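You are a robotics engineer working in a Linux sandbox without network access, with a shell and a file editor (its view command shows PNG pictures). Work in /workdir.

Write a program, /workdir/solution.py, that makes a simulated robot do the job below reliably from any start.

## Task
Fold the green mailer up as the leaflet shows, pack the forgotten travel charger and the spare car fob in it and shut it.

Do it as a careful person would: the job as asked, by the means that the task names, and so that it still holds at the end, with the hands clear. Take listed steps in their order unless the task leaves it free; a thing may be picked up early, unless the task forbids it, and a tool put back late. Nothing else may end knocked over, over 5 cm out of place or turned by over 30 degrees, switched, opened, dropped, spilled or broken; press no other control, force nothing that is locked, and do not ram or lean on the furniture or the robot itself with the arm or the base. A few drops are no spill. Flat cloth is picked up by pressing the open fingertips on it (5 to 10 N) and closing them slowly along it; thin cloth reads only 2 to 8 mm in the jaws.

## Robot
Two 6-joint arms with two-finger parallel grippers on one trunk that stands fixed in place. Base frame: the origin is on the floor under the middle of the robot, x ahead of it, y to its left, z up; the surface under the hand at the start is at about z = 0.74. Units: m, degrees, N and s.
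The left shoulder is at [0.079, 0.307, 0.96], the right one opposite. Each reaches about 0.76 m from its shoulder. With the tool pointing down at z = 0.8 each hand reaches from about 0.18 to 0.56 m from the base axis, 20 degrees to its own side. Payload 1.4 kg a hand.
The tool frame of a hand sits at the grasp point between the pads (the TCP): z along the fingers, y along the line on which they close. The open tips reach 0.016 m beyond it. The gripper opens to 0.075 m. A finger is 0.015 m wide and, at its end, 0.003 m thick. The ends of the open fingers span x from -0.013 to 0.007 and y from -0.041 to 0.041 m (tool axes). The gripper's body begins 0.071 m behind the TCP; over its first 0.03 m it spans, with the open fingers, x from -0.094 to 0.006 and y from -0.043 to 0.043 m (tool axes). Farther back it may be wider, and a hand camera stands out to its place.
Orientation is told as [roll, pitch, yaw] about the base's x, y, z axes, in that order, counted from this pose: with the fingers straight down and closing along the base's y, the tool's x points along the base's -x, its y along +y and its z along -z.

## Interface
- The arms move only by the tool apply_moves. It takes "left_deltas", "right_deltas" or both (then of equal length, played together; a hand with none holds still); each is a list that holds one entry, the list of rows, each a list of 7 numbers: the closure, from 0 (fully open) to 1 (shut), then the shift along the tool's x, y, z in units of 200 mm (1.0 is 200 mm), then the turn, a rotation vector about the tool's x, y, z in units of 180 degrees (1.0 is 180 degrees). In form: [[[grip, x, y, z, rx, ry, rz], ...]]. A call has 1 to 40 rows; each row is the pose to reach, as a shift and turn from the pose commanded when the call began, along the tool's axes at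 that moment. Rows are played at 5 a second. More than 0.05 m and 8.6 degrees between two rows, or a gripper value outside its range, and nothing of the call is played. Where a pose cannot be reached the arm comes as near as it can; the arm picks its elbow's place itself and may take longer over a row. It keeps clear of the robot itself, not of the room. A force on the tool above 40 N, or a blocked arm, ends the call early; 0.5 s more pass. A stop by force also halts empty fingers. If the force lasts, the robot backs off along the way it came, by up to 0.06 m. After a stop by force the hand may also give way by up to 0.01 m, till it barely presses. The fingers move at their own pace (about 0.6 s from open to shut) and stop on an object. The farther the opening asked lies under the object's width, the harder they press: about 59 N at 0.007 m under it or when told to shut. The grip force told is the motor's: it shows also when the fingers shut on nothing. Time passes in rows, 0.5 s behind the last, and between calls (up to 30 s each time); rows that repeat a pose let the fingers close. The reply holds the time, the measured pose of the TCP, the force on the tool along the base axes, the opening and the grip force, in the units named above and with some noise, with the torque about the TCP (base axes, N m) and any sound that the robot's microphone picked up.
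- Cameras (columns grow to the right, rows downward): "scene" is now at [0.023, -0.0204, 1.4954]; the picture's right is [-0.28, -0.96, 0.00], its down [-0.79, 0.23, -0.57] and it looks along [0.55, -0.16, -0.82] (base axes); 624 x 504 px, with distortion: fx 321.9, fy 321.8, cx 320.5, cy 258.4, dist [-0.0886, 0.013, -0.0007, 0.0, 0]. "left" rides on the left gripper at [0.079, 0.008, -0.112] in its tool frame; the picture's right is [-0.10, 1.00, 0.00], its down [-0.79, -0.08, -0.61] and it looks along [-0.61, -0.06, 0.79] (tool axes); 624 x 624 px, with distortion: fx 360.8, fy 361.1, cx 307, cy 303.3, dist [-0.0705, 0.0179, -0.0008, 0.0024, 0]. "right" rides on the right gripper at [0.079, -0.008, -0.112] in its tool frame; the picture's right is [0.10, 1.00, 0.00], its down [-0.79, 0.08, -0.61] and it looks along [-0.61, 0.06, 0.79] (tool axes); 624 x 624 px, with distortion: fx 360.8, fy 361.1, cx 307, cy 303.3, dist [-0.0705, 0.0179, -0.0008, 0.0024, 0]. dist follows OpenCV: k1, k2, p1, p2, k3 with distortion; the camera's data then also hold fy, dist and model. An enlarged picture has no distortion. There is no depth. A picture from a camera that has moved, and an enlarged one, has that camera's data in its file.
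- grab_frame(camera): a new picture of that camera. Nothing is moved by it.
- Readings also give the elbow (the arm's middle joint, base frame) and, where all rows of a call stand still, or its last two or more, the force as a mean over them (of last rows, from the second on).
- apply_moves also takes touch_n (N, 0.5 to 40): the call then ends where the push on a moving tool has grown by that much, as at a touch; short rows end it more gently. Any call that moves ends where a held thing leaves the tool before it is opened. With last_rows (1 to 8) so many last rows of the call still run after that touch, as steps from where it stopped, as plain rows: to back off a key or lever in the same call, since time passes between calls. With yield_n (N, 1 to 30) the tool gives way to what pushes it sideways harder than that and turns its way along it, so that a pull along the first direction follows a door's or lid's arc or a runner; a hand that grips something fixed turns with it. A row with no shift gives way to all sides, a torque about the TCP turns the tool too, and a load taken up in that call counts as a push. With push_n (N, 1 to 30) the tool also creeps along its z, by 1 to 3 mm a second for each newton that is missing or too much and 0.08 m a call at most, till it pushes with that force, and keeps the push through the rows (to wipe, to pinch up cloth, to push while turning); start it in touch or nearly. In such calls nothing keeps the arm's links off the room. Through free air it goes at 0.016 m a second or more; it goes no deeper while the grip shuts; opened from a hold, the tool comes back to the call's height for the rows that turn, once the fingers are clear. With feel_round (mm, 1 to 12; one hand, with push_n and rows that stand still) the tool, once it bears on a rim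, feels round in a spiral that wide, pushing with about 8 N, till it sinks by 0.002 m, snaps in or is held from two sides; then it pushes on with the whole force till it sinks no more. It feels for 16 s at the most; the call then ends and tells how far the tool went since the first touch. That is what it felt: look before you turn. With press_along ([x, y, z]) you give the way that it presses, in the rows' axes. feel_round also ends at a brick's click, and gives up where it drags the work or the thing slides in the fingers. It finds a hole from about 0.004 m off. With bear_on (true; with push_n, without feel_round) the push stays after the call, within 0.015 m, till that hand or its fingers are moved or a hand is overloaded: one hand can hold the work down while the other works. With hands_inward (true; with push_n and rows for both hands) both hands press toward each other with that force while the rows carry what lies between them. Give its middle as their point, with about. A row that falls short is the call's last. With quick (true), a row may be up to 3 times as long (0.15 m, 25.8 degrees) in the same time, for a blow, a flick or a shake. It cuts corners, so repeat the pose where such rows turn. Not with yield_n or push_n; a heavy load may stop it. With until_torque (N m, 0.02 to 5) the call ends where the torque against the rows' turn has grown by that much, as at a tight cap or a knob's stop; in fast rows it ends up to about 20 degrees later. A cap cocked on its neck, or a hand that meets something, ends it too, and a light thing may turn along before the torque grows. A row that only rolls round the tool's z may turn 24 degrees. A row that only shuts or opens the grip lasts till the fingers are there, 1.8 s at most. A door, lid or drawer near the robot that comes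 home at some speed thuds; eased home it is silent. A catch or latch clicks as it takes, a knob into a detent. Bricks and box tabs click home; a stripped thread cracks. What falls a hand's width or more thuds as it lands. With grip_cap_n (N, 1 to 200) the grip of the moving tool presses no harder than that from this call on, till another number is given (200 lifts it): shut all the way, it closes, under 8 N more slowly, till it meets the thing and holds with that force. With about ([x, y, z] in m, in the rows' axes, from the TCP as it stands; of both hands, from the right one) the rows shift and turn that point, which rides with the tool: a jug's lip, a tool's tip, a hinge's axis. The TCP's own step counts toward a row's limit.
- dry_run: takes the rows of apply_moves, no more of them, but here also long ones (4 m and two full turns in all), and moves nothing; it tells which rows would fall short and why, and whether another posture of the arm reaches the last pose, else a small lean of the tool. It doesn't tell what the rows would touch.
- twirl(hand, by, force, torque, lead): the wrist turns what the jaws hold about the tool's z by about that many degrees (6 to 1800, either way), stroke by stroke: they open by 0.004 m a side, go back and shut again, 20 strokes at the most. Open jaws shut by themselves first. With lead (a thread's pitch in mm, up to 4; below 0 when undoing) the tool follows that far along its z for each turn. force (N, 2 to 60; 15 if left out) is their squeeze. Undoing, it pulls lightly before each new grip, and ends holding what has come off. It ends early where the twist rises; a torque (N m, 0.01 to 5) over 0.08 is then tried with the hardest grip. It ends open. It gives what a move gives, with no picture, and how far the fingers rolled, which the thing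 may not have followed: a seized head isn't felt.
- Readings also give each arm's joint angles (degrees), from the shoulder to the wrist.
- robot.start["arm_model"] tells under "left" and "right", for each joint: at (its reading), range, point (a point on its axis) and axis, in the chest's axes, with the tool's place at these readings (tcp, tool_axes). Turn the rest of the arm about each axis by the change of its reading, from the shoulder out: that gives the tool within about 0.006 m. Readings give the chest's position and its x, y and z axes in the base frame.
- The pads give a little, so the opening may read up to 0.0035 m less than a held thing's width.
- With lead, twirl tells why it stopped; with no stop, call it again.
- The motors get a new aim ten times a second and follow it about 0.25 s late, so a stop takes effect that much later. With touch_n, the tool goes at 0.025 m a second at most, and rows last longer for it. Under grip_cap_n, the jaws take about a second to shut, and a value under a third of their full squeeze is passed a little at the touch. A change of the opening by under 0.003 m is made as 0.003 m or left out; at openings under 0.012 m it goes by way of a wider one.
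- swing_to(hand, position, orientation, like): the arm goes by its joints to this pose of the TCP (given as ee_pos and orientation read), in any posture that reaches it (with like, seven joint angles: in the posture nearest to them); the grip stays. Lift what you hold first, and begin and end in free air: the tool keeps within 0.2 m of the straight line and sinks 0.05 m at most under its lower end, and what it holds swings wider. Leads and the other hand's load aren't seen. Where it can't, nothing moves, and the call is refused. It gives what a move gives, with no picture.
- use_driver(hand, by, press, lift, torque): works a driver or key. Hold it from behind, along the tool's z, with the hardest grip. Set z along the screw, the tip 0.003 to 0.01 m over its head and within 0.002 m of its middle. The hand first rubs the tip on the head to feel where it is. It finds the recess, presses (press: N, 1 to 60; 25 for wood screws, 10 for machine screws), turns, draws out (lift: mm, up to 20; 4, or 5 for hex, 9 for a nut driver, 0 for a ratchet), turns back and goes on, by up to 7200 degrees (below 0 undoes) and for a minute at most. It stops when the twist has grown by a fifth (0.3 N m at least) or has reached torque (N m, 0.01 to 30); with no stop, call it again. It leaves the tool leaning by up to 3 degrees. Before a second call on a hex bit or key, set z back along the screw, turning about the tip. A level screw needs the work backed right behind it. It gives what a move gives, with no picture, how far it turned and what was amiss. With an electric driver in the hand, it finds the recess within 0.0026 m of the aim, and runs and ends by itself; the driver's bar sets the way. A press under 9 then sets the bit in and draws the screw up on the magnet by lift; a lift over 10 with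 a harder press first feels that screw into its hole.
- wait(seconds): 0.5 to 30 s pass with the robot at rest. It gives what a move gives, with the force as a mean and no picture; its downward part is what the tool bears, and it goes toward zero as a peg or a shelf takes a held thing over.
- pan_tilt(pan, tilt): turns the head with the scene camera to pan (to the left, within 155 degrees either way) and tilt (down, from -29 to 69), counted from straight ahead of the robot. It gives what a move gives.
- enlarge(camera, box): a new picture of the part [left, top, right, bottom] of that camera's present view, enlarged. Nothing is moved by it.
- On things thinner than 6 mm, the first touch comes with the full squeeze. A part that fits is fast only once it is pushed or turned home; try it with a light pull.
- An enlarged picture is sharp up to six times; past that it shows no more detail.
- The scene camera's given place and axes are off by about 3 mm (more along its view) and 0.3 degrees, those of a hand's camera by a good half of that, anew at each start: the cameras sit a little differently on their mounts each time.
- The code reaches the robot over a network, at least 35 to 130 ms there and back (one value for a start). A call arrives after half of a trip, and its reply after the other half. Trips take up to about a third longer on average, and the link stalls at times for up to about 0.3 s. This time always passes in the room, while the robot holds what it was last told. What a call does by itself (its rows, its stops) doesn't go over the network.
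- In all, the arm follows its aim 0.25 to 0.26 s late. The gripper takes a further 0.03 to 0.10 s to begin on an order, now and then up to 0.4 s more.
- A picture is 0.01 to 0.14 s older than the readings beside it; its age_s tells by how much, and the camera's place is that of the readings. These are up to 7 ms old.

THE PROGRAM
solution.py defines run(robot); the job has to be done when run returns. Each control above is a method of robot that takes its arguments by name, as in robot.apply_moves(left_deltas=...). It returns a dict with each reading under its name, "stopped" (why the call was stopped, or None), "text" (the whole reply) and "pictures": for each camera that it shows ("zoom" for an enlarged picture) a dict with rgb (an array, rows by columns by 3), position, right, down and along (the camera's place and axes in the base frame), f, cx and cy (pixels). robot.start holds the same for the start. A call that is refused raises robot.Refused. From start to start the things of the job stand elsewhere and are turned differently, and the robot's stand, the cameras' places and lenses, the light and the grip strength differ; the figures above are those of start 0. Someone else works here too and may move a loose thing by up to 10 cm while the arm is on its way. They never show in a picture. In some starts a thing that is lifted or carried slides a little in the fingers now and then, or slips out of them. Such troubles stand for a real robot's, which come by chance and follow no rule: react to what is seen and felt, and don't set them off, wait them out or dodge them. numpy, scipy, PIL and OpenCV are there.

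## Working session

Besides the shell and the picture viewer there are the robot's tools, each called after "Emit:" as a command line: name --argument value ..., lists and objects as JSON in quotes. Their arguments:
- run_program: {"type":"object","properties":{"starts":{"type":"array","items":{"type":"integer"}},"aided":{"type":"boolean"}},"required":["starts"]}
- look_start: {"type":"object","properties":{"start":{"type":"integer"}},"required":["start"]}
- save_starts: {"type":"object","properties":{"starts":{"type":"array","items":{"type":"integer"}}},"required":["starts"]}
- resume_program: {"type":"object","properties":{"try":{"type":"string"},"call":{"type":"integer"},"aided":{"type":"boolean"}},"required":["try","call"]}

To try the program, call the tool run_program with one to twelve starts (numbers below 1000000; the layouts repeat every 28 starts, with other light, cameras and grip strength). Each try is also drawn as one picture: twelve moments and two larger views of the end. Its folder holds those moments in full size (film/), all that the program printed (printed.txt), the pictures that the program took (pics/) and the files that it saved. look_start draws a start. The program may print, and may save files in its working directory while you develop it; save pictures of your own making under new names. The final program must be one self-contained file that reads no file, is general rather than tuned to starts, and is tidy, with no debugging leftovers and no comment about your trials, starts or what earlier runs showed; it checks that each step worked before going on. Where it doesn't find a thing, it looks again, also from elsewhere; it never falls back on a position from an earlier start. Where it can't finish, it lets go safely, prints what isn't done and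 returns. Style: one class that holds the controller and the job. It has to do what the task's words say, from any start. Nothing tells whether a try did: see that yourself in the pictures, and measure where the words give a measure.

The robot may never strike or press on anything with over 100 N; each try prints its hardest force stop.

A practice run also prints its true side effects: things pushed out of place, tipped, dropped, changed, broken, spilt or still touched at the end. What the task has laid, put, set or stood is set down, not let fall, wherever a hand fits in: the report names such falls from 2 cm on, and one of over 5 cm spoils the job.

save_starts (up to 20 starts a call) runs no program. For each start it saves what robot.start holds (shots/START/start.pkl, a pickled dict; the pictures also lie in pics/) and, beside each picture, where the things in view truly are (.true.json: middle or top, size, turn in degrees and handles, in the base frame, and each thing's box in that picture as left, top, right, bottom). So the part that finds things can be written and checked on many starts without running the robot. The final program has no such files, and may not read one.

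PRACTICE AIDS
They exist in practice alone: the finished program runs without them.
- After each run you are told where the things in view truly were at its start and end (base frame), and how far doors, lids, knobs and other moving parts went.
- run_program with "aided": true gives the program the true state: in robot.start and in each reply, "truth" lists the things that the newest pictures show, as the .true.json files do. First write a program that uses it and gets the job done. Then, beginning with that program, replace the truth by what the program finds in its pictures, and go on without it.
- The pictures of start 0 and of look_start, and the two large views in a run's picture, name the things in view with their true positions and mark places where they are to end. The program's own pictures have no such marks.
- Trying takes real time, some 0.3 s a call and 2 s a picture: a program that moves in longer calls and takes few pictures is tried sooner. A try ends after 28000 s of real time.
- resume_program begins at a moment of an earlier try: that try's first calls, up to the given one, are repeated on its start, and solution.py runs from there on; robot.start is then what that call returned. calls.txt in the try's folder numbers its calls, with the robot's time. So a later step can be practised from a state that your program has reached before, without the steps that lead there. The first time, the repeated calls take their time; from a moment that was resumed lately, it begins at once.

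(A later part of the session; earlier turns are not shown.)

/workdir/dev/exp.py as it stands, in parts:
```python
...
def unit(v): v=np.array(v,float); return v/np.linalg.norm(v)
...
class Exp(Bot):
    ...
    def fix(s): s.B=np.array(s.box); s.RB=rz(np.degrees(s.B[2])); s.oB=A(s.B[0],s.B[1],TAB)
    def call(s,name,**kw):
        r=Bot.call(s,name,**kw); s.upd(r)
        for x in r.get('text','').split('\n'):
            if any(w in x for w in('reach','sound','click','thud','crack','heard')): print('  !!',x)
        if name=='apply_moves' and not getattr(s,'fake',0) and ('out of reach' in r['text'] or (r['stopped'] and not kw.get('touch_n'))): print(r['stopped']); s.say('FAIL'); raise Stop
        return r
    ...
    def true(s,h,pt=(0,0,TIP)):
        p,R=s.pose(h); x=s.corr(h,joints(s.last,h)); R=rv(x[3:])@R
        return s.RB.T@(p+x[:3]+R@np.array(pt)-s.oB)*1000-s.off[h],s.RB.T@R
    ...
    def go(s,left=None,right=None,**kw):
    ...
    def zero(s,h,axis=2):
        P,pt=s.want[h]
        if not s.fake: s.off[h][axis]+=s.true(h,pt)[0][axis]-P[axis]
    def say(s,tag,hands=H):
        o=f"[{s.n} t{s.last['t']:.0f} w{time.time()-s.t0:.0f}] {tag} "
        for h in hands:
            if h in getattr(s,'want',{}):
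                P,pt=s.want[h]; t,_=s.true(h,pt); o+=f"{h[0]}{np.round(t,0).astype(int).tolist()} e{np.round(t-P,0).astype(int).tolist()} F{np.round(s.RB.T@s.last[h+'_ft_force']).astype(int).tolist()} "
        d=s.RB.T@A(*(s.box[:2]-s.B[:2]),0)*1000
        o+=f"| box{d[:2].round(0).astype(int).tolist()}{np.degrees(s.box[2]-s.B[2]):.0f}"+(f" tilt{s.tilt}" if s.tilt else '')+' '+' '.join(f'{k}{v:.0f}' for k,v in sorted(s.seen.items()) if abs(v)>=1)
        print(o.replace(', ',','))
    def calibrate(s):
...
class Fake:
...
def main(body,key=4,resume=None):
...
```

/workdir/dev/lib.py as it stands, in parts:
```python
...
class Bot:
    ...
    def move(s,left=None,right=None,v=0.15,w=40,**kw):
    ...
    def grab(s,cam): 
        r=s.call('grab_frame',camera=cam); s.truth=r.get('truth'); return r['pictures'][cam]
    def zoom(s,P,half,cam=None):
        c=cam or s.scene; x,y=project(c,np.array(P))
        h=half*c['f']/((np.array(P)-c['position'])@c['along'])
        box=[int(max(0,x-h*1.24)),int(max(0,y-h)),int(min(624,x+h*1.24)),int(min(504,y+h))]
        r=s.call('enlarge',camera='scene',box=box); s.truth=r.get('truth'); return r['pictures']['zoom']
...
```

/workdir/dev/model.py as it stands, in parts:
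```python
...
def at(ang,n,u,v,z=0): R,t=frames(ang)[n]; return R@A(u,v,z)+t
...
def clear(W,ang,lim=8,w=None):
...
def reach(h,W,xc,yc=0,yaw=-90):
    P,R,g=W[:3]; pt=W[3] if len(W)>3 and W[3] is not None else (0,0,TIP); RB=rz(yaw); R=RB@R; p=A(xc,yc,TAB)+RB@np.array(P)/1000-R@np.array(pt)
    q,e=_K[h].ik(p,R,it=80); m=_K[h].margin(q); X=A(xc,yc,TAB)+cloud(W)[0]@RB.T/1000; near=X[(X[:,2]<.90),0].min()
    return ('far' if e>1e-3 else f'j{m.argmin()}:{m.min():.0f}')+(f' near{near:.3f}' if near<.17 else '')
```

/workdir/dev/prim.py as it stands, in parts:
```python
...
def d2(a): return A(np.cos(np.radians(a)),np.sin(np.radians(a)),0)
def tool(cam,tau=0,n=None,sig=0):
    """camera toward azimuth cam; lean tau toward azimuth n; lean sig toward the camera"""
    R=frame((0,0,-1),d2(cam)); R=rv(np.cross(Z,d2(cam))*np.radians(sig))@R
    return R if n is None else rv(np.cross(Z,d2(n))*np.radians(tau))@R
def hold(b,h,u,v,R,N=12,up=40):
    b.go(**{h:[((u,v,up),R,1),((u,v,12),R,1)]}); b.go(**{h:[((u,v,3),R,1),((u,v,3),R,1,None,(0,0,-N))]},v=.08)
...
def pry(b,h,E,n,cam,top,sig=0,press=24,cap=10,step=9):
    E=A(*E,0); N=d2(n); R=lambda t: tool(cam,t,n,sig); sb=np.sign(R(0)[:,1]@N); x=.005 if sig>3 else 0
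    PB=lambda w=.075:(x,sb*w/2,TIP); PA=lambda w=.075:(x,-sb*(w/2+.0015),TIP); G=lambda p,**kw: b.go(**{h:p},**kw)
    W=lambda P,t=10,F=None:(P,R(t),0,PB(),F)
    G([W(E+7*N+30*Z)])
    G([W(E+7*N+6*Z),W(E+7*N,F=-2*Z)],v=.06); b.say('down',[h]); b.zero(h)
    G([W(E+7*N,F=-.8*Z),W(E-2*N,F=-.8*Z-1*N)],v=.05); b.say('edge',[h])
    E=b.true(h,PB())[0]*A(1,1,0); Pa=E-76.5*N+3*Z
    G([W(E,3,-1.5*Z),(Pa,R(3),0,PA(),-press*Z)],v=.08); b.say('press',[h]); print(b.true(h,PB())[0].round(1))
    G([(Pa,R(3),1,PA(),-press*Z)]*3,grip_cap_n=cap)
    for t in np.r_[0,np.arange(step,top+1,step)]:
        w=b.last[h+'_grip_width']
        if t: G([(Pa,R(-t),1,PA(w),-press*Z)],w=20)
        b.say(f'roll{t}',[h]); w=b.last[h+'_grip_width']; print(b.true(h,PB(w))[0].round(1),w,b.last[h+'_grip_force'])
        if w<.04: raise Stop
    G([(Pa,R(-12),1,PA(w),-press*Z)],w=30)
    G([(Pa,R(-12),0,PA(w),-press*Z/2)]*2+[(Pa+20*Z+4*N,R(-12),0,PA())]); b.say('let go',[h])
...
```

View /workdir/shots/4/pics/000_scene.png

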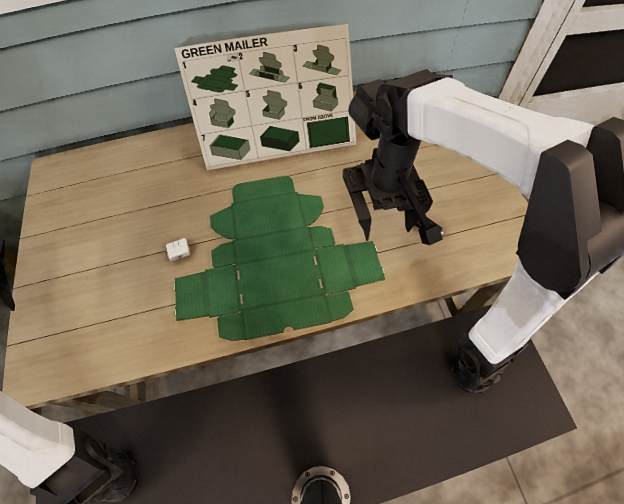

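View /workdir/tmp/leaf.png

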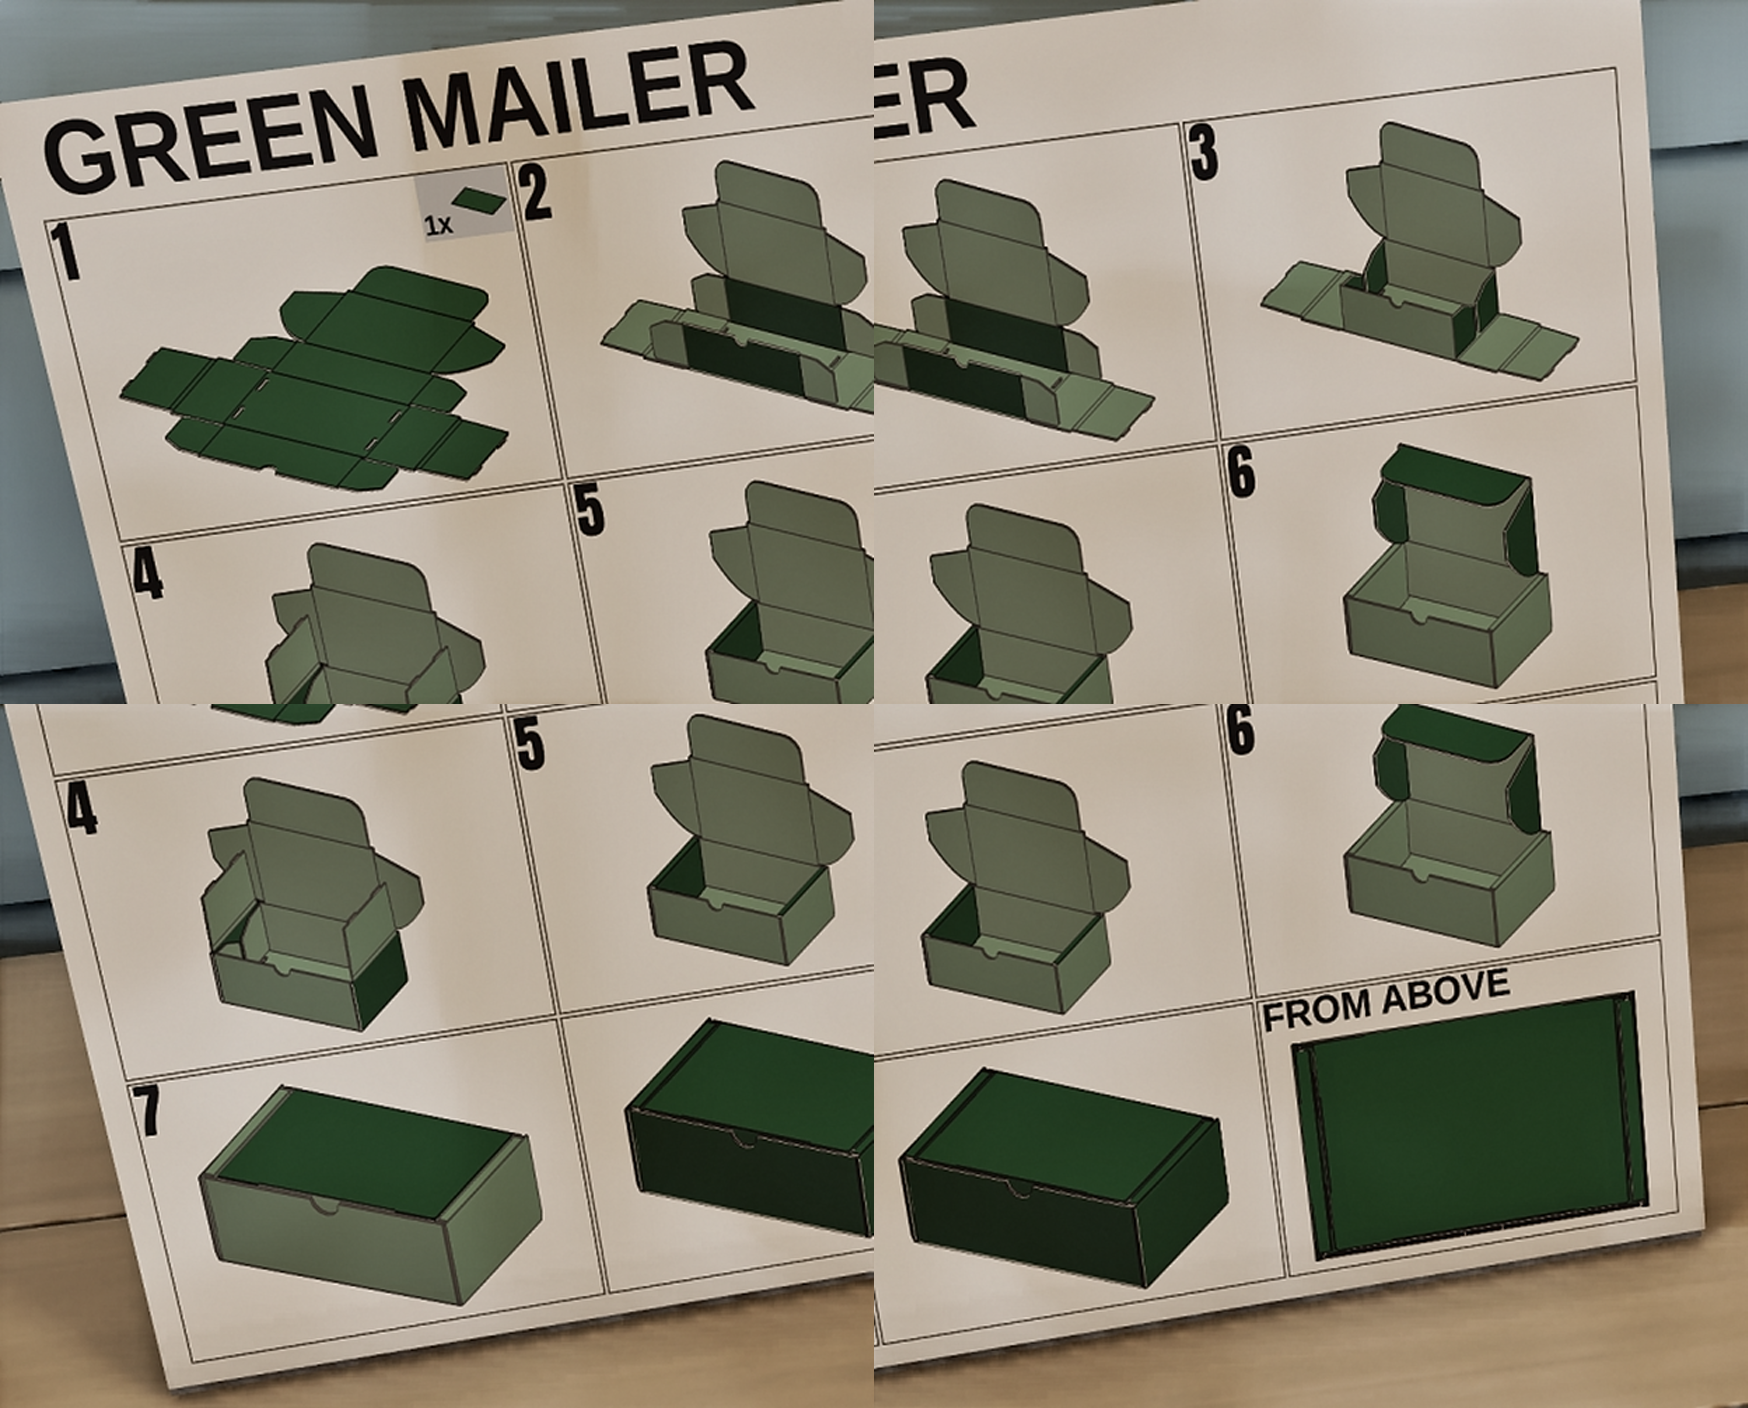

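View /workdir/runs/025_start4/film.png

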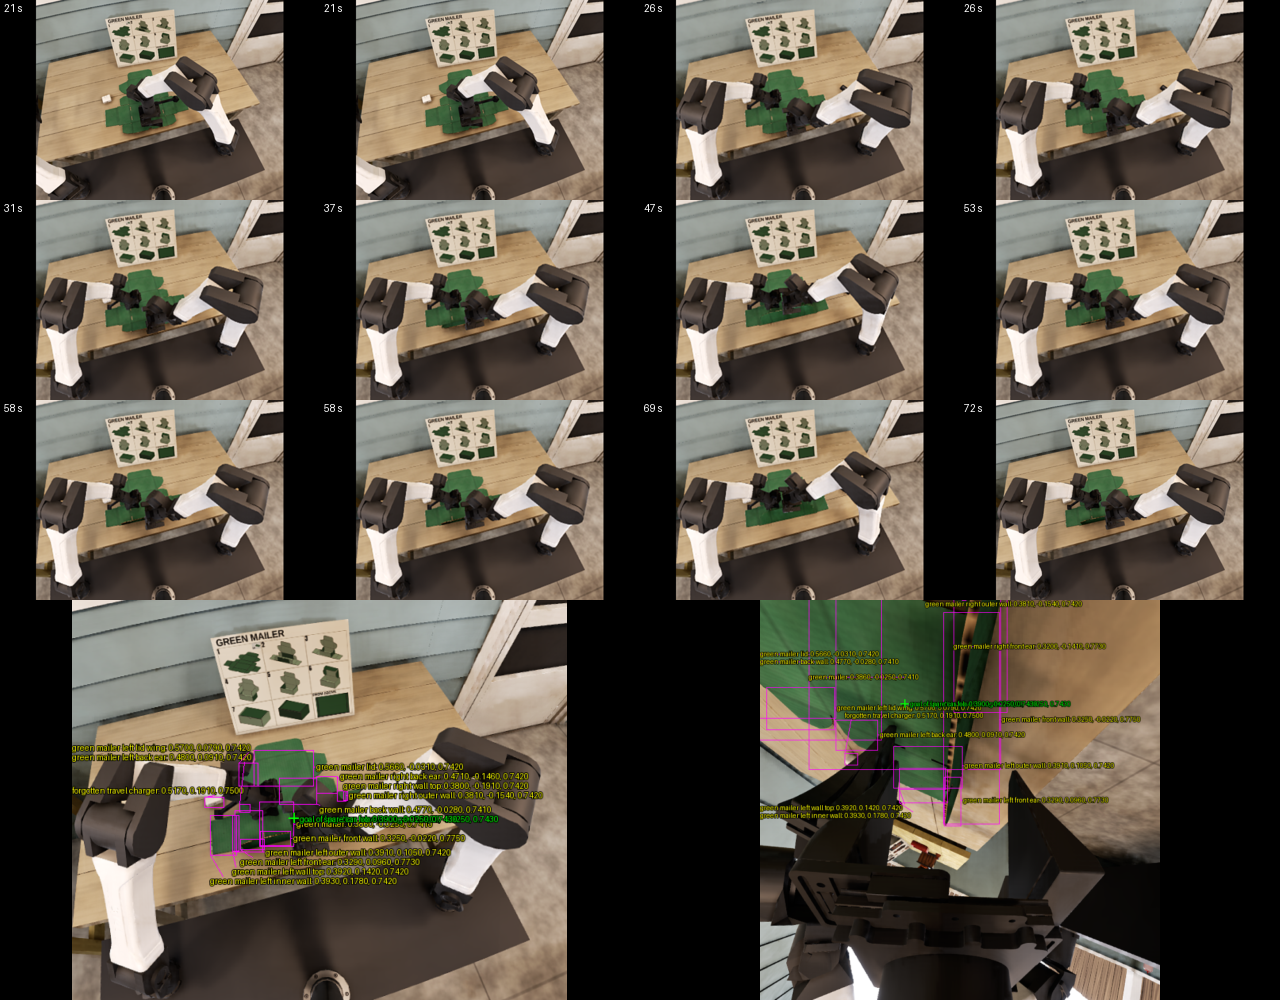

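```bash
cd /workdir; cat > tmp/w3.py <<'E'
import sys; sys.path.insert(0,'/workdir/dev')
from prim import *; from model import *
import model
print(np.degrees(model._K['right'].lim).round(0).tolist())
for th,az,tau,u,r in ((2,0,58,75,85),(2,15,58,75,85),(30,15,58,72,82),(50,15,58,70,78),(50,25,58,70,78),(70,15,58,65,65),(70,25,58,65,65),(70,35,58,65,65),(90,15,58,50,55),(90,25,58,50,55),(110,15,58,20,55),(110,5,50,20,55),(125,0,50,0,55),(140,0,50,0,55)):
    ang=dict(F=84,B=th); P=at(ang,'B',u,57.5+r,-4); P[2]=max(P[2],4); W=(P,tool(az-90,tau,az),1)
    print(th,az,[reach('right',W,xc) for xc in(.36,.39,.42,.44)],clear(W,ang))
E
python3 tmp/w3.py
```

```text
[[-148.0, 173.0], [-88.0, 118.0], [2.0, 168.0], [-88.0, 88.0], [2.0, 178.0], [-118.0, 118.0]]
2 0 ['j4:31', 'j4:31', 'far', 'far'] L/tip:-1 L/fin:2 RW/tip:-1 RW/fin:-0
2 15 ['far', 'far', 'far', 'far'] L/tip:-1 L/fin:-0 RW/tip:-1 RW/fin:0
30 15 ['j3:13', 'far', 'far', 'far'] L/tip:-1 L/fin:-1 RW/tip:3 RW/fin:-1 RW/body:-0
50 15 ['j3:22', 'far', 'far', 'far'] B/tip:5 L/tip:-1 L/fin:-1 RW/tip:4 RW/fin:-1 RW/body:1
50 25 ['far', 'far', 'far', 'far'] B/tip:5 L/tip:-1 L/fin:-1 RW/tip:4 RW/fin:-1 RW/body:-1
70 15 ['j4:30', 'j3:21', 'far', 'far'] B/tip:-1 B/fin:1 L/tip:-1 L/fin:-1 RBE/fin:7 RW/fin:-1 RW/body:-1
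70 25 ['j3:4', 'far', 'far', 'far'] B/tip:-1 B/fin:3 L/tip:-1 L/fin:-1 RW/fin:-1 RW/body:-1
70 35 ['far', 'far', 'far', 'far'] B/tip:-1 B/fin:4 L/tip:-1 L/fin:0 RW/fin:3 RW/body:-1
90 15 ['j4:30', 'j4:30', 'j3:20', 'far'] B/tip:-1 B/fin:0 L/tip:3 L/fin:1 RW/fin:7
90 25 ['j3:17', 'j3:-1', 'far', 'far'] B/tip:-1 B/fin:2 L/tip:3 L/fin:2
110 15 ['j4:30', 'j4:30', 'j4:30', 'j3:25'] B/tip:-1 B/fin:2 L/tip:4 L/fin:4 RW/stick:2 RW/cam:3
110 5 ['j4:40', 'j4:40', 'j4:40', 'j4:39'] B/tip:-1 B/fin:1 L/tip:2 L/fin:3 RW/stick:2
125 0 ['j4:43', 'j4:43', 'j4:42', 'j4:42'] B/tip:-1 B/fin:1 L/tip:4 L/fin:4 L/stick:6 L/cam:3 T/cam:8 RW/stick:-1 RW/cam:1
140 0 ['j4:44', 'j4:43', 'j4:42', 'j4:42'] B/tip:-1 B/fin:3 L/tip:5 L/fin:5 L/cam:3 RW/cam:-1
```

```bash
cd /workdir
python3 - <<'E'
import json,glob,pickle
for k in range(28):
    T={}
    for f in glob.glob(f'shots/{k}/pics/*.true.json'):
        for t in json.load(open(f))['things']: T[t['name']]=t
    g=lambda n:(T[n]['centre'][:2],T[n]['yaw']) if n in T else None
    print(k,g('green mailer'),g('forgotten travel charger'),g('spare car fob'))
E
cat tmp/t7.py | head -60
```

```text
0 ([0.416, -0.114], -106.0) ([0.556, 0.12], 128.0) None
1 ([0.464, -0.056], -115.0) ([0.629, 0.214], 74.0) ([0.567, -0.364], -41.0)
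2 ([0.442, -0.286], 2.0) ([0.364, 0.239], -120.0) ([0.404, -0.559], 173.0)
3 ([0.445, -0.028], -143.0) ([0.351, 0.211], -21.0) ([0.343, -0.315], -114.0)
4 ([0.38, -0.023], -94.0) ([0.517, 0.191], -83.0) ([0.415, -0.405], -149.0)
5 ([0.43, -0.08], -148.0) ([0.49, 0.214], -128.0) ([0.42, -0.434], -151.0)
6 ([0.35, -0.047], -65.0) ([0.349, 0.271], -80.0) ([0.49, -0.38], 46.0)
7 ([0.368, -0.037], -80.0) ([0.396, 0.297], 69.0) ([0.586, -0.313], 134.0)
8 ([0.495, 0.031], -128.0) ([0.497, 0.375], 22.0) ([0.503, -0.245], 43.0)
9 ([0.447, 0.078], -161.0) ([0.361, 0.289], -93.0) ([0.422, -0.286], -141.0)
10 ([0.489, 0.017], 27.0) ([0.493, 0.335], 0.0) ([0.575, -0.195], -44.0)
11 ([0.439, -0.16], -8.0) ([0.406, 0.252], 158.0) ([0.465, -0.537], -128.0)
12 ([0.409, -0.007], -144.0) ([0.509, 0.227], -105.0) ([0.37, -0.562], 93.0)
13 ([0.448, 0.016], -12.0) ([0.268, 0.414], -12.0) ([0.528, -0.344], -66.0)
14 ([0.467, -0.071], -103.0) ([0.533, 0.368], 134.0) ([0.59, -0.334], -120.0)
15 ([0.517, -0.187], 80.0) ([0.419, 0.148], -178.0) ([0.56, -0.54], 75.0)
16 ([0.386, -0.129], -84.0) ([0.536, 0.246], 26.0) ([0.486, -0.43], -79.0)
17 ([0.456, -0.157], -103.0) ([0.638, 0.025], 28.0) ([0.55, -0.478], 73.0)
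18 ([0.409, 0.051], -76.0) ([0.367, 0.365], -59.0) ([0.568, -0.32], 73.0)
19 ([0.415, 0.056], -68.0) ([0.576, 0.324], -160.0) ([0.543, -0.279], -150.0)
20 ([0.491, -0.108], -115.0) ([0.435, 0.179], -70.0) ([0.652, -0.384], -28.0)
21 ([0.38, -0.139], -124.0) ([0.421, 0.26], 148.0) ([0.568, -0.428], 42.0)
22 ([0.488, -0.028], -128.0) ([0.447, 0.319], -61.0) ([0.514, -0.342], -69.0)
23 ([0.44, -0.071], -104.0) ([0.546, 0.236], -45.0) ([0.506, -0.339], -145.0)
24 ([0.464, -0.147], -64.0) ([0.503, 0.228], 48.0) ([0.68, -0.392], -72.0)
25 ([0.382, -0.028], -100.0) ([0.438, 0.339], -173.0) ([0.584, -0.323], -15.0)
26 ([0.391, 0.058], -167.0) ([0.384, 0.519], 21.0) ([0.504, -0.335], 76.0)
27 ([0.369, -0.017], -59.0) ([0.37, 0.347], 166.0) ([0.57, -0.353], -112.0)
import sys; sys.path.insert(0,'dev')
from exp import *
b=Exp(Fake(4),4)
def C(h,P,R,d):
    b.tocmd(h,P,R,(0,0,TIP)); q=b.q[h]; p,Rr,J,_,_=b.K[h].fk(q,True); Jt=J[:3]+np.cross(J[3:].T,Rr[:,2]*TIP).T
    C=b.RB.T@Jt@np.diag(1/STIFF)@Jt.T@b.RB*1000; d=unit(d)
    return 'Cdd %.1f Cdw %.1f Cww %.1f  q %s'%(d@C@d,d@C[2],C[2,2],np.degrees(q).round(0))
for u in (80,0,-80):
  for side in (-.5,0,.4):
    for tl in (5,15):
        t=np.radians(tl); print('front',u,side,tl,C('right',(u,-127,0),frame((side,np.sin(t),-np.cos(t)),(1,0,0)),(0,1,0)))
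t=np.radians(10)
print('side',C('right',(235,0,0),frame((-np.sin(t),0,-np.cos(t)),(0,-1,0)),(-1,0,0)))
print('ear',C('right',(146,-85,0),frame((-np.sin(t),0,-np.cos(t)),(0,-1,0)),(-1,0,0)))
print('wing',C('right',(142,190,0),frame((-np.sin(t),0.3,-np.cos(t)),(0,-1,0)),(-1,0,0)))
```

View /workdir/tmp/m0.png

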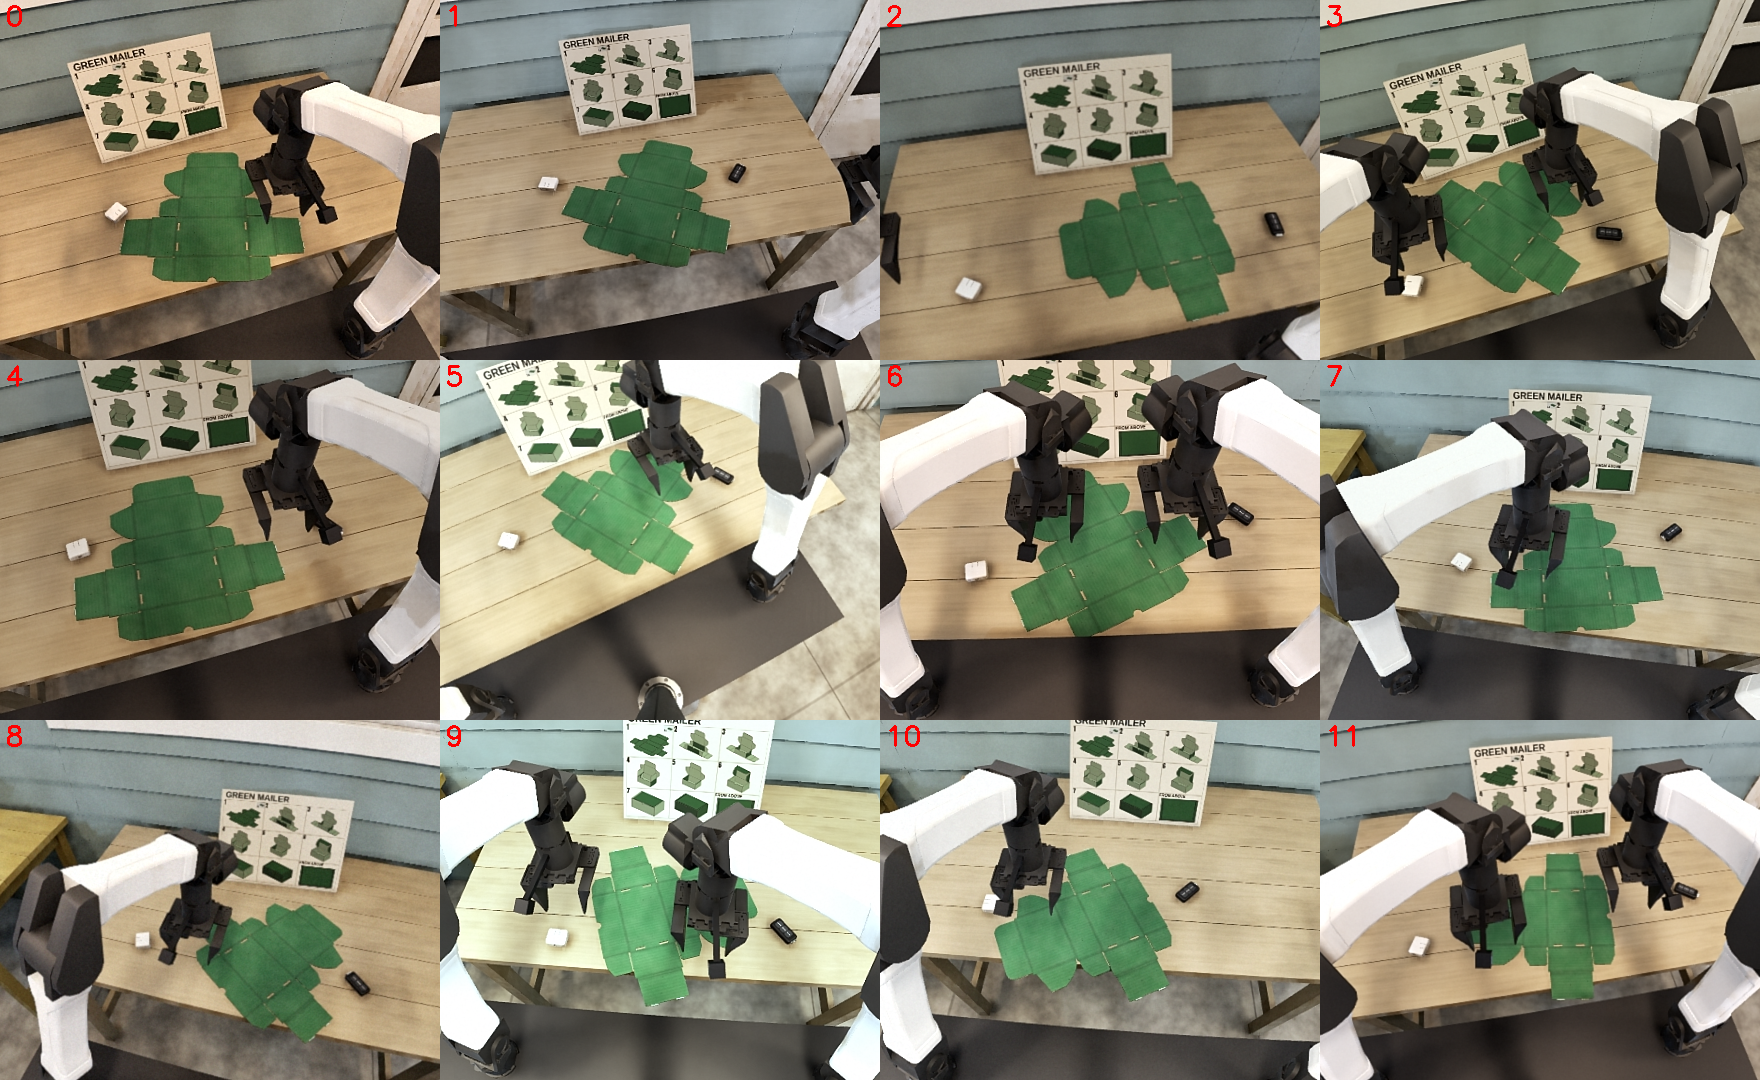

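```bash
cd /workdir; cat >> dev/prim.py <<'E'

def wrap(a): return (a+np.pi)%(2*np.pi)-np.pi
def drag(b,goal,N=7,tol=(.008,3),gain=1.35):
    for it in range(6):
        b.grab('scene'); b.fix(); yaw=np.degrees(b.B[2]); piv=A(0,10,0)
        dp=b.RB.T@(A(goal[0],goal[1],TAB)+rz(goal[2])@piv/1000-b.oB)*1000-piv; da=np.degrees(wrap(np.radians(goal[2])-b.B[2]))
        print('drag',b.B.round(3),round(yaw,1),dp.round(0),round(da,1))
        if np.linalg.norm(dp)<tol[0]*1000 and abs(da)<tol[1] or b.fake and it: return
        k=min(gain,60/max(abs(da),1e-3),120/np.linalg.norm(dp)); dp=dp*k; da*=k
        P={h:[piv+dp*t+95*d2(-yaw-SG[h]*90+da*(t-.5)) for t in np.linspace(0,1,5)] for h in H}; R={h:tool(180-yaw,20,-yaw-SG[h]*90) for h in H}
        b.go(**{h:[(P[h][0]+40*Z,R[h],1)] for h in H})
        b.go(**{h:[(P[h][0]+12*Z,R[h],1),(P[h][0]+3*Z,R[h],1,None,-N*Z)]+[(p+3*Z,R[h],1,None,-N*Z+.5*N*unit(p-q)) for p,q in zip(P[h][1:],P[h])] for h in H},v=.06); b.say('dragged')
        b.go(**{h:[(P[h][-1]+3*Z,R[h],1,None,-N*Z/2),(P[h][-1]+40*Z,R[h],1)] for h in H},v=.1)
def tipW(n,cam,a,z,tau,w=0,F=None,g=1,sig=0,pt=None):
    N=d2(n); return (N*a+d2(cam)*w+Z*z,tool(cam,tau,n,sig),g,pt,None if F is None else N*F[0]+Z*F[1])
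def wedge(b,h,n,cam,edge,tau=55,deep=14):
    W=lambda a,z,F=None:tipW(n,cam,a,z,tau,F=F); G=lambda p,**kw: b.go(**{h:p},**kw)
    G([W(edge+14,45)]); G([W(edge+14,10),W(edge+14,2.5,(0,-1.5))],v=.06); b.say('land',[h]); b.zero(h)
    G([W(edge+14,5),W(edge-deep,5)],v=.06); b.say('under',[h])
E
cat > solution.py <<'E'
import sys; sys.path.insert(0,'/workdir/dev')
from prim import *
def body(b):
    if not b.fake: b.calibrate()
    drag(b,(.38,.04,-180))
    b.zoom(b.oB,.3)
run=main(body,26)
if __name__=='__main__':
    os.chdir('/tmp'); run(Fake(26))
E
python3 solution.py | grep -E "IK|reach|Error|drag"
cat > tmp/w4.py <<'E'
import sys; sys.path.insert(0,'/workdir/dev')
from prim import *; from model import *
for a,z,tau in ((310,3,55),(257,55,75),(207,72,85),(200,90,72),(152,75,75),(108,58,75),(81,50,70),(57,55,60),(15,35,45)):
    print(a,z,tau,[reach('right',tipW(90,0,a,z,tau),xc,.04,-180) for xc in(.36,.39,.42,.45)])
for a,z,tau in ((45,3,52),(135,3,55),(57,55,55),(15,35,50),(90,3,-24),(90,3,10)):
    print(a,z,tau,[reach('left',tipW(-90,0,a,z,tau),xc,.04,-180) for xc in(.36,.39,.42,.45)])
print([reach('right',((25,25,3),tool(0,sig=35),1),xc,.04,-180) for xc in(.36,.39,.42,.45)])
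print([reach('right',tipW(90,0,260,3,-24),xc,.04,-180) for xc in(.36,.39,.42,.45)])
E
python3 tmp/w4.py
```

```text
drag [ 0.391  0.058 -2.915] -167.0 [17. 15.  0.] -13.0
[4 t8 w0] dragged l[-16,-52,-8] e[-4,6,-11] F[0,0,1] r[102,135,-19] e[44,17,-22] F[0,0,1] | box[0,0]0 
drag [ 0.391  0.058 -2.915] -167.0 [17. 15.  0.] -13.0
310 3 55 ['j4:37', 'j3:34', 'j3:30', 'j3:25']
257 55 75 ['j3:18', 'j3:15', 'j3:11', 'j3:5']
207 72 85 ['j3:7', 'j3:3', 'j3:-2', 'j3:-8']
200 90 72 ['j4:17', 'j4:17', 'j4:17', 'j4:17']
152 75 75 ['j4:13', 'j4:13', 'j4:13', 'j4:13']
108 58 75 ['j4:16', 'j4:15', 'j4:15', 'j4:15']
81 50 70 ['j4:22', 'j4:22', 'j4:21', 'j4:21']
57 55 60 ['j4:34', 'j4:33', 'j4:32', 'j4:32']
15 35 45 ['j4:50', 'j4:49', 'j4:48', 'j4:48']
45 3 52 ['j4:38', 'j4:37', 'j4:37', 'j4:37']
135 3 55 ['j4:33', 'j4:33', 'j4:33', 'j4:33']
57 55 55 ['j4:34', 'j4:34', 'j4:34', 'j4:34']
15 35 50 ['j4:41', 'j4:41', 'j4:40', 'j4:40']
90 3 -24 ['j3:31', 'j3:27', 'j3:21', 'j3:14']
90 3 10 ['j3:59', 'j3:54', 'j3:49', 'j3:44']
['j2:54', 'j2:58', 'j4:62', 'j4:63']
['j3:43', 'j3:40', 'j3:35', 'j3:30']
```

Emit:
run_program --starts '[26]' --aided true

```text
start 26: the program ran to its end; ended at 24 s after 22 calls; force stops 0; side effects: none; picture: runs/026_start26/film.png
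truly, at the start (base frame, m): green mailer middle [0.391, 0.058, 0.741], turned -167.0 degrees; forgotten travel charger middle [0.384, 0.519, 0.75], turned 21.0 degrees; green mailer inside top [0.392, 0.054, 0.743], turned -167.0 degrees; spare car fob middle [0.504, -0.335, 0.748], turned 76.0 degrees; green mailer tuck flap middle [0.449, -0.202, 0.741], turned to -0.0 degrees (shut 90.0, open 0.0); green mailer right lid wing middle [0.323, -0.143, 0.741], turned to 0.0 degrees (shut 90.0, open 0.0); green mailer lid middle [0.43, -0.119, 0.741], turned to -0.0 degrees (shut 90.0, open 0.0)
truly, at the end (base frame, m): green mailer middle [0.382, 0.035, 0.742], turned -178.0 degrees; green mailer inside top [0.382, 0.031, 0.743], turned -178.0 degrees; spare car fob middle [0.504, -0.335, 0.748], turned 76.0 degrees; green mailer front wall middle [0.378, 0.126, 0.742], turned to -0.0 degrees (shut 90.0, open 0.0); green mailer back wall middle [0.385, -0.056, 0.742], turned to -0.0 degrees (shut 90.0, open 0.0); green mailer lid middle [0.389, -0.145, 0.742], turned to 0.0 degrees (shut 90.0, open 0.0); green mailer right back ear middle [0.267, -0.059, 0.742], turned to 0.3 degrees (shut 90.0, open 0.0); green mailer right lid wing middle [0.279, -0.149, 0.742], turned to 0.2 degrees (shut 90.0, open 0.0); green mailer left front ear middle [0.496, 0.13, 0.742], turned to 0.1 degrees (shut 90.0, open 0.0); green mailer right front ear middle [0.259, 0.12, 0.742], turned to 0.0 degrees (shut 90.0, open 0.0); green mailer left back ear middle [0.504, -0.049, 0.742], turned to 0.1 degrees (shut 90.0, open 0.0); green mailer left outer wall middle [0.511, 0.041, 0.742], turned to 0.0 degrees (shut 90.0, open 0.0); green mailer right outer wall middle [0.252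, 0.03, 0.742], turned to 0.1 degrees (shut 90.0, open 0.0); green mailer left lid wing middle [0.499, -0.141, 0.742], turned to 0.2 degrees (shut 90.0, open 0.0); green mailer tuck flap middle [0.392, -0.231, 0.742], turned to -0.0 degrees (shut 90.0, open 0.0); green mailer right wall top middle [0.215, 0.029, 0.742], turned to -0.0 degrees (shut 90.0, open 0.0)
truly, parts that move: green mailer tuck flap turns from 90 (shut) to 0 (open) degrees: -0 at the start, -0 to -0 on the way, -0 at the end; green mailer right lid wing turns from 90 (shut) to 0 (open) degrees: 0 at the start, 0 to 0.2 on the way, 0.2 at the end; green mailer lid turns from 90 (shut) to 0 (open) degrees: -0 at the start, -0 to -0 on the way, 0 at the end; green mailer front wall turns from 90 (shut) to 0 (open) degrees: 0 at the start, 0 to 0 on the way, -0 at the end; green mailer left front ear turns from 90 (shut) to 0 (open) degrees: -0 at the start, -0 to 0.1 on the way, 0.1 at the end; green mailer back wall turns from 90 (shut) to 0 (open) degrees: -0 at the start, -0 to -0 on the way, -0 at the end; green mailer right back ear turns from 90 (shut) to 0 (open) degrees: 0 at the start, 0 to 0.3 on the way, 0.3 at the end; green mailer right front ear turns from 90 (shut) to 0 (open) degrees: -0 at the start, -0 to -0 on the way, 0 at the end
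left [-1.1 -0.2  0.7 -0.4 -0.8  3.1] [ 1.3 -0.9 -0.2] [138, 246, 207, 203, 46] res [ 0.6 16.9 24.  63.7 23.5 12.7]
right [ 0.3  1.3 -2.1  2.6  2.  -0.8] [0.3 0.  0.4] [166, 266, 230, 141, 176] res [1.3 1.1 1.  0.5 1.1 0.6]
drag [ 0.391  0.058 -2.915] -167.0 [17. 15.  0.] -13.0
[19 t22 w42] dragged l[-9,-62,2] e[3,-3,-1] F[2,-4,6] r[53,122,2] e[-5,4,-1] F[-5,1,8] | box[14,19]-11 
drag [ 0.382  0.035 -3.107] -178.0 [ 2. -5.  0.] -2.0
```

```bash
cd /workdir; cat >> dev/prim.py <<'E'
def away(b,*hs,z=.95):
    b.move(**{h:[(b.cmd[h][0]+A(0,-SG[h]*.02,.06),None,None),(A(.36,-SG[h]*.33,z),rpy(0,0,0),None)] for h in hs or H},v=.22,w=40)
def chain_pt(angs,lens,hinge,s):
    """point at length s beyond the hinge on the underside"""
    p=A(hinge,1.5); t=0
    for a,L in zip(angs,lens):
        t+=np.radians(a); d=min(s,L); p=p+d*A(np.cos(t),np.sin(t)); s-=d
        if s<=0: break
    return p+1.5*A(np.sin(t),-np.cos(t)),t
E
cat > solution.py <<'E'
import sys; sys.path.insert(0,'/workdir/dev')
from prim import *
def body(b):
    b.fix()
    b.go(left=[((0,-150,120),tool(0,30,-90),1)],right=[((0,250,80),tool(0,10,90),0)])
    pry(b,'right',(0,296),90,0,24,step=12); b.grab('scene'); b.fix()
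    b.go(right=[tipW(90,0,310,60,55)],left=[((0,-45,60),tool(0,52,-90),1)])
    hold(b,'left',0,-45,tool(0,52,-90),10); b.say('hold')
    wedge(b,'right',90,0,296,deep=16)
    def P(angs,s,tau,F=0):
        p,t=chain_pt(angs,(67,112,60),57.5,s); return tipW(90,0,*p,tau,F=F*A(-np.sin(t),np.cos(t)))
    b.go(right=[P((3,3,14),218,60,.3),P((9,9,15),209,70,.4)],v=.08); b.say('p1')
    b.go(right=[P((22,17,11),168,74,.5),P((35,14,11),120,74,.7)],v=.08); b.say('p2'); b.zoom(b.oB+A(0,-.1,.05),.2)
    b.go(right=[P((50,6,11),80,74,1.3),P((65,6,11),55,70,2.3),P((90,0,0),55,60,3.2)],v=.08); b.say('p3')
    b.go(right=[P((a,0,0),55,t,a/28) for a,t in((110,54),(125,49),(142,45))],v=.08); b.say('p4'); b.zoom(b.oB+A(0,0,.05),.2)
    b.call('wait',seconds=8); b.say('held')
    b.go(right=[P((a,0,0),55,t) for a,t in((125,49),(100,56),(75,65),(55,70))],v=.1); b.say('back');  b.zoom(b.oB+A(0,0,.05),.2)
run=main(body,26,('026',22))
if __name__=='__main__':
    os.chdir('/tmp'); run(Fake(26))
E
python3 solution.py | grep -E "IK|reach|Error|back"
```

```text
(no output)
```

```bash
cd /workdir; sed -i 's/if w<.04: raise Stop/if w<.04 and not b.fake: raise Stop/' dev/prim.py; python3 solution.py | grep -E "IK|reach|Error|back"
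```

```text
[48 t54 w0] back l[13,-64,-34] e[13,-19,-37] F[2,-1,0] r[-1,90,46] e[-1,0,0] F[0,0,0] | box[0,0]0 
```

Emit:
resume_program --try "026_start26" --call 22 --aided true

```text
start 26: the program ran to its end; ended at 71 s after 27 calls; force stops 0; side effects: lp box is still touched; lp box lid is still touched; picture: runs/027_start26/film.png
truly, at the start (base frame, m): green mailer middle [0.391, 0.058, 0.741], turned -167.0 degrees; forgotten travel charger middle [0.384, 0.519, 0.75], turned 21.0 degrees; green mailer inside top [0.392, 0.054, 0.743], turned -167.0 degrees; spare car fob middle [0.504, -0.335, 0.748], turned 76.0 degrees; green mailer tuck flap middle [0.449, -0.202, 0.741], turned to -0.0 degrees (shut 90.0, open 0.0); green mailer right lid wing middle [0.323, -0.143, 0.741], turned to 0.0 degrees (shut 90.0, open 0.0); green mailer lid middle [0.43, -0.119, 0.741], turned to -0.0 degrees (shut 90.0, open 0.0)
truly, at the end (base frame, m): green mailer middle [0.382, 0.04, 0.741], turned -177.0 degrees; forgotten travel charger middle [0.384, 0.519, 0.75], turned 21.0 degrees; spare car fob middle [0.504, -0.335, 0.748], turned 76.0 degrees; green mailer lid middle [0.385, -0.043, 0.799], turned to 119.6 degrees (shut 90.0, open 0.0); green mailer front wall middle [0.378, 0.131, 0.742], turned to 1.1 degrees (shut 90.0, open 0.0); green mailer back wall middle [0.386, -0.05, 0.75], turned to 14.7 degrees (shut 90.0, open 0.0); green mailer tuck flap middle [0.383, 0.02, 0.856], turned to 8.9 degrees (shut 90.0, open 0.0); green mailer right lid wing middle [0.276, -0.048, 0.799], turned to -1.3 degrees (shut 90.0, open 0.0); green mailer left lid wing middle [0.495, -0.038, 0.799], turned to -1.3 degrees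 (shut 90.0, open 0.0); green mailer left front ear middle [0.496, 0.135, 0.742], turned to 0.1 degrees (shut 90.0, open 0.0); green mailer right front ear middle [0.259, 0.125, 0.742], turned to 0.0 degrees (shut 90.0, open 0.0); green mailer right back ear middle [0.267, -0.053, 0.75], turned to 0.3 degrees (shut 90.0, open 0.0); green mailer left back ear middle [0.504, -0.043, 0.75], turned to 0.1 degrees (shut 90.0, open 0.0); green mailer left outer wall middle [0.512, 0.046, 0.742], turned to 0.3 degrees (shut 90.0, open 0.0); green mailer right outer wall middle [0.252, 0.035, 0.742], turned to 0.7 degrees (shut 90.0, open 0.0); green mailer left wall top middle [0.548, 0.048, 0.742], turned to -0.1 degrees (shut 90.0, open 0.0)
truly, parts that move: green mailer tuck flap turns from 90 (shut) to 0 (open) degrees: -0 at the start, -0 to 30.9 on the way, 8.9 at the end; green mailer right lid wing turns from 90 (shut) to 0 (open) degrees: 0 at the start, -5 to 0.2 on the way, -1.3 at the end; green mailer lid turns from 90 (shut) to 0 (open) degrees: -0 at the start, -0.1 to 137.1 on the way, 119.6 at the end; green mailer front wall turns from 90 (shut) to 0 (open) degrees: 0 at the start, 0 to 1.2 on the way, 1.1 at the end; green mailer left front ear turns from 90 (shut) to 0 (open) degrees: -0 at the start, -0 to 0.1 on the way, 0.1 at the end; green mailer back wall turns from 90 (shut) to 0 (open) degrees: -0 at the start, -0 to 44.6 on the way, 14.7 at the end; green mailer right back ear turns from 90 (shut) to 0 (open) degrees: 0 at the start, 0 to 0.3 on the way, 0.3 at the end; green mailer right front ear turns from 90 (shut) to 0 (open) degrees: -0 at the start, -0 to -0 on the way, 0 at the end
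[26 t28 w5] down r[1,303,0] e[1,0,0] F[1,0,3] | box[0,0]0 
[27 t30 w7] edge r[1,296,0] e[1,2,0] F[1,1,2] | box[1,-2]0 
[28 t31 w10] press r[2,223,-1] e[1,4,-4] F[-1,-2,25] | box[1,-3]0 
[  1.4 299.3  -3. ]
[29 t37 w21] roll0 r[2,224,-1] e[2,4,-4] F[-1,-1,22] | box[1,-3]0 
[  1.8 298.7  -3.1] 0.0723 10.7
[30 t38 w25] roll12 r[3,221,0] e[2,2,-3] F[-1,1,24] | box[1,-3]0 T16
[  1.9 292.7  14.4] 0.0714 6.4
[31 t40 w28] roll24 r[3,219,0] e[3,0,-3] F[-1,0,24] | box[1,-3]0 T31
[  2.2 285.1  28.4] 0.0698 10.3
[33 t42 w32] let go r[3,224,20] e[3,1,-3] F[-2,-2,-2] | box[1,-3]0 T12
[37 t48 w42] hold l[1,-47,1] e[1,-2,-2] F[1,0,11] r[1,310,60] e[1,0,0] F[0,0,-1] | box[0,0]0 T12
[39 t51 w47] land r[-1,312,0] e[-1,2,-2] F[-1,1,2] | box[0,0]0 T12
[40 t52 w51] under r[-2,288,3] e[-2,8,-2] F[0,4,0] | box[0,0]0 L1 T14
[41 t54 w55] p1 l[2,-47,1] e[2,-2,-2] F[-1,-2,11] r[0,259,61] e[0,3,-1] F[2,0,0] | box[0,0]0 tilt1 B9 F1 L8 T15
[42 t56 w61] p2 l[2,-48,1] e[2,-3,-2] F[0,-1,9] r[-2,150,84] e[-2,2,6] F[-1,3,-1] | box[-1,-2]1 B10 F1 L60 T12
[44 t58 w67] p3 l[1,-48,1] e[1,-3,-2] F[0,-1,10] r[-1,59,60] e[-1,0,3] F[-1,2,1] | box[-1,-2]1 B14 F1 L134 T12
[45 t60 w71] p4 l[1,-48,1] e[1,-3,-2] F[0,-1,8] r[-1,6,50] e[-1,-9,13] F[3,1,5] | box[-1,-2]1 B45 F1 L137 LW-4 RW-4 T9
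[47 t68 w87] held l[1,-48,1] e[1,-3,-2] F[0,-2,10] r[-1,6,50] e[-1,-9,13] F[0,1,6] | box[-1,-2]1 B45 F1 L137 LW-5 RW-5 T9
[48 t70 w93] back l[1,-48,1] e[1,-3,-2] F[0,-3,12] r[-2,89,54] e[-2,-2,9] F[1,-1,2] | box[-1,-2]1 B15 F1 L120 LW-1 RW-1 T9
```

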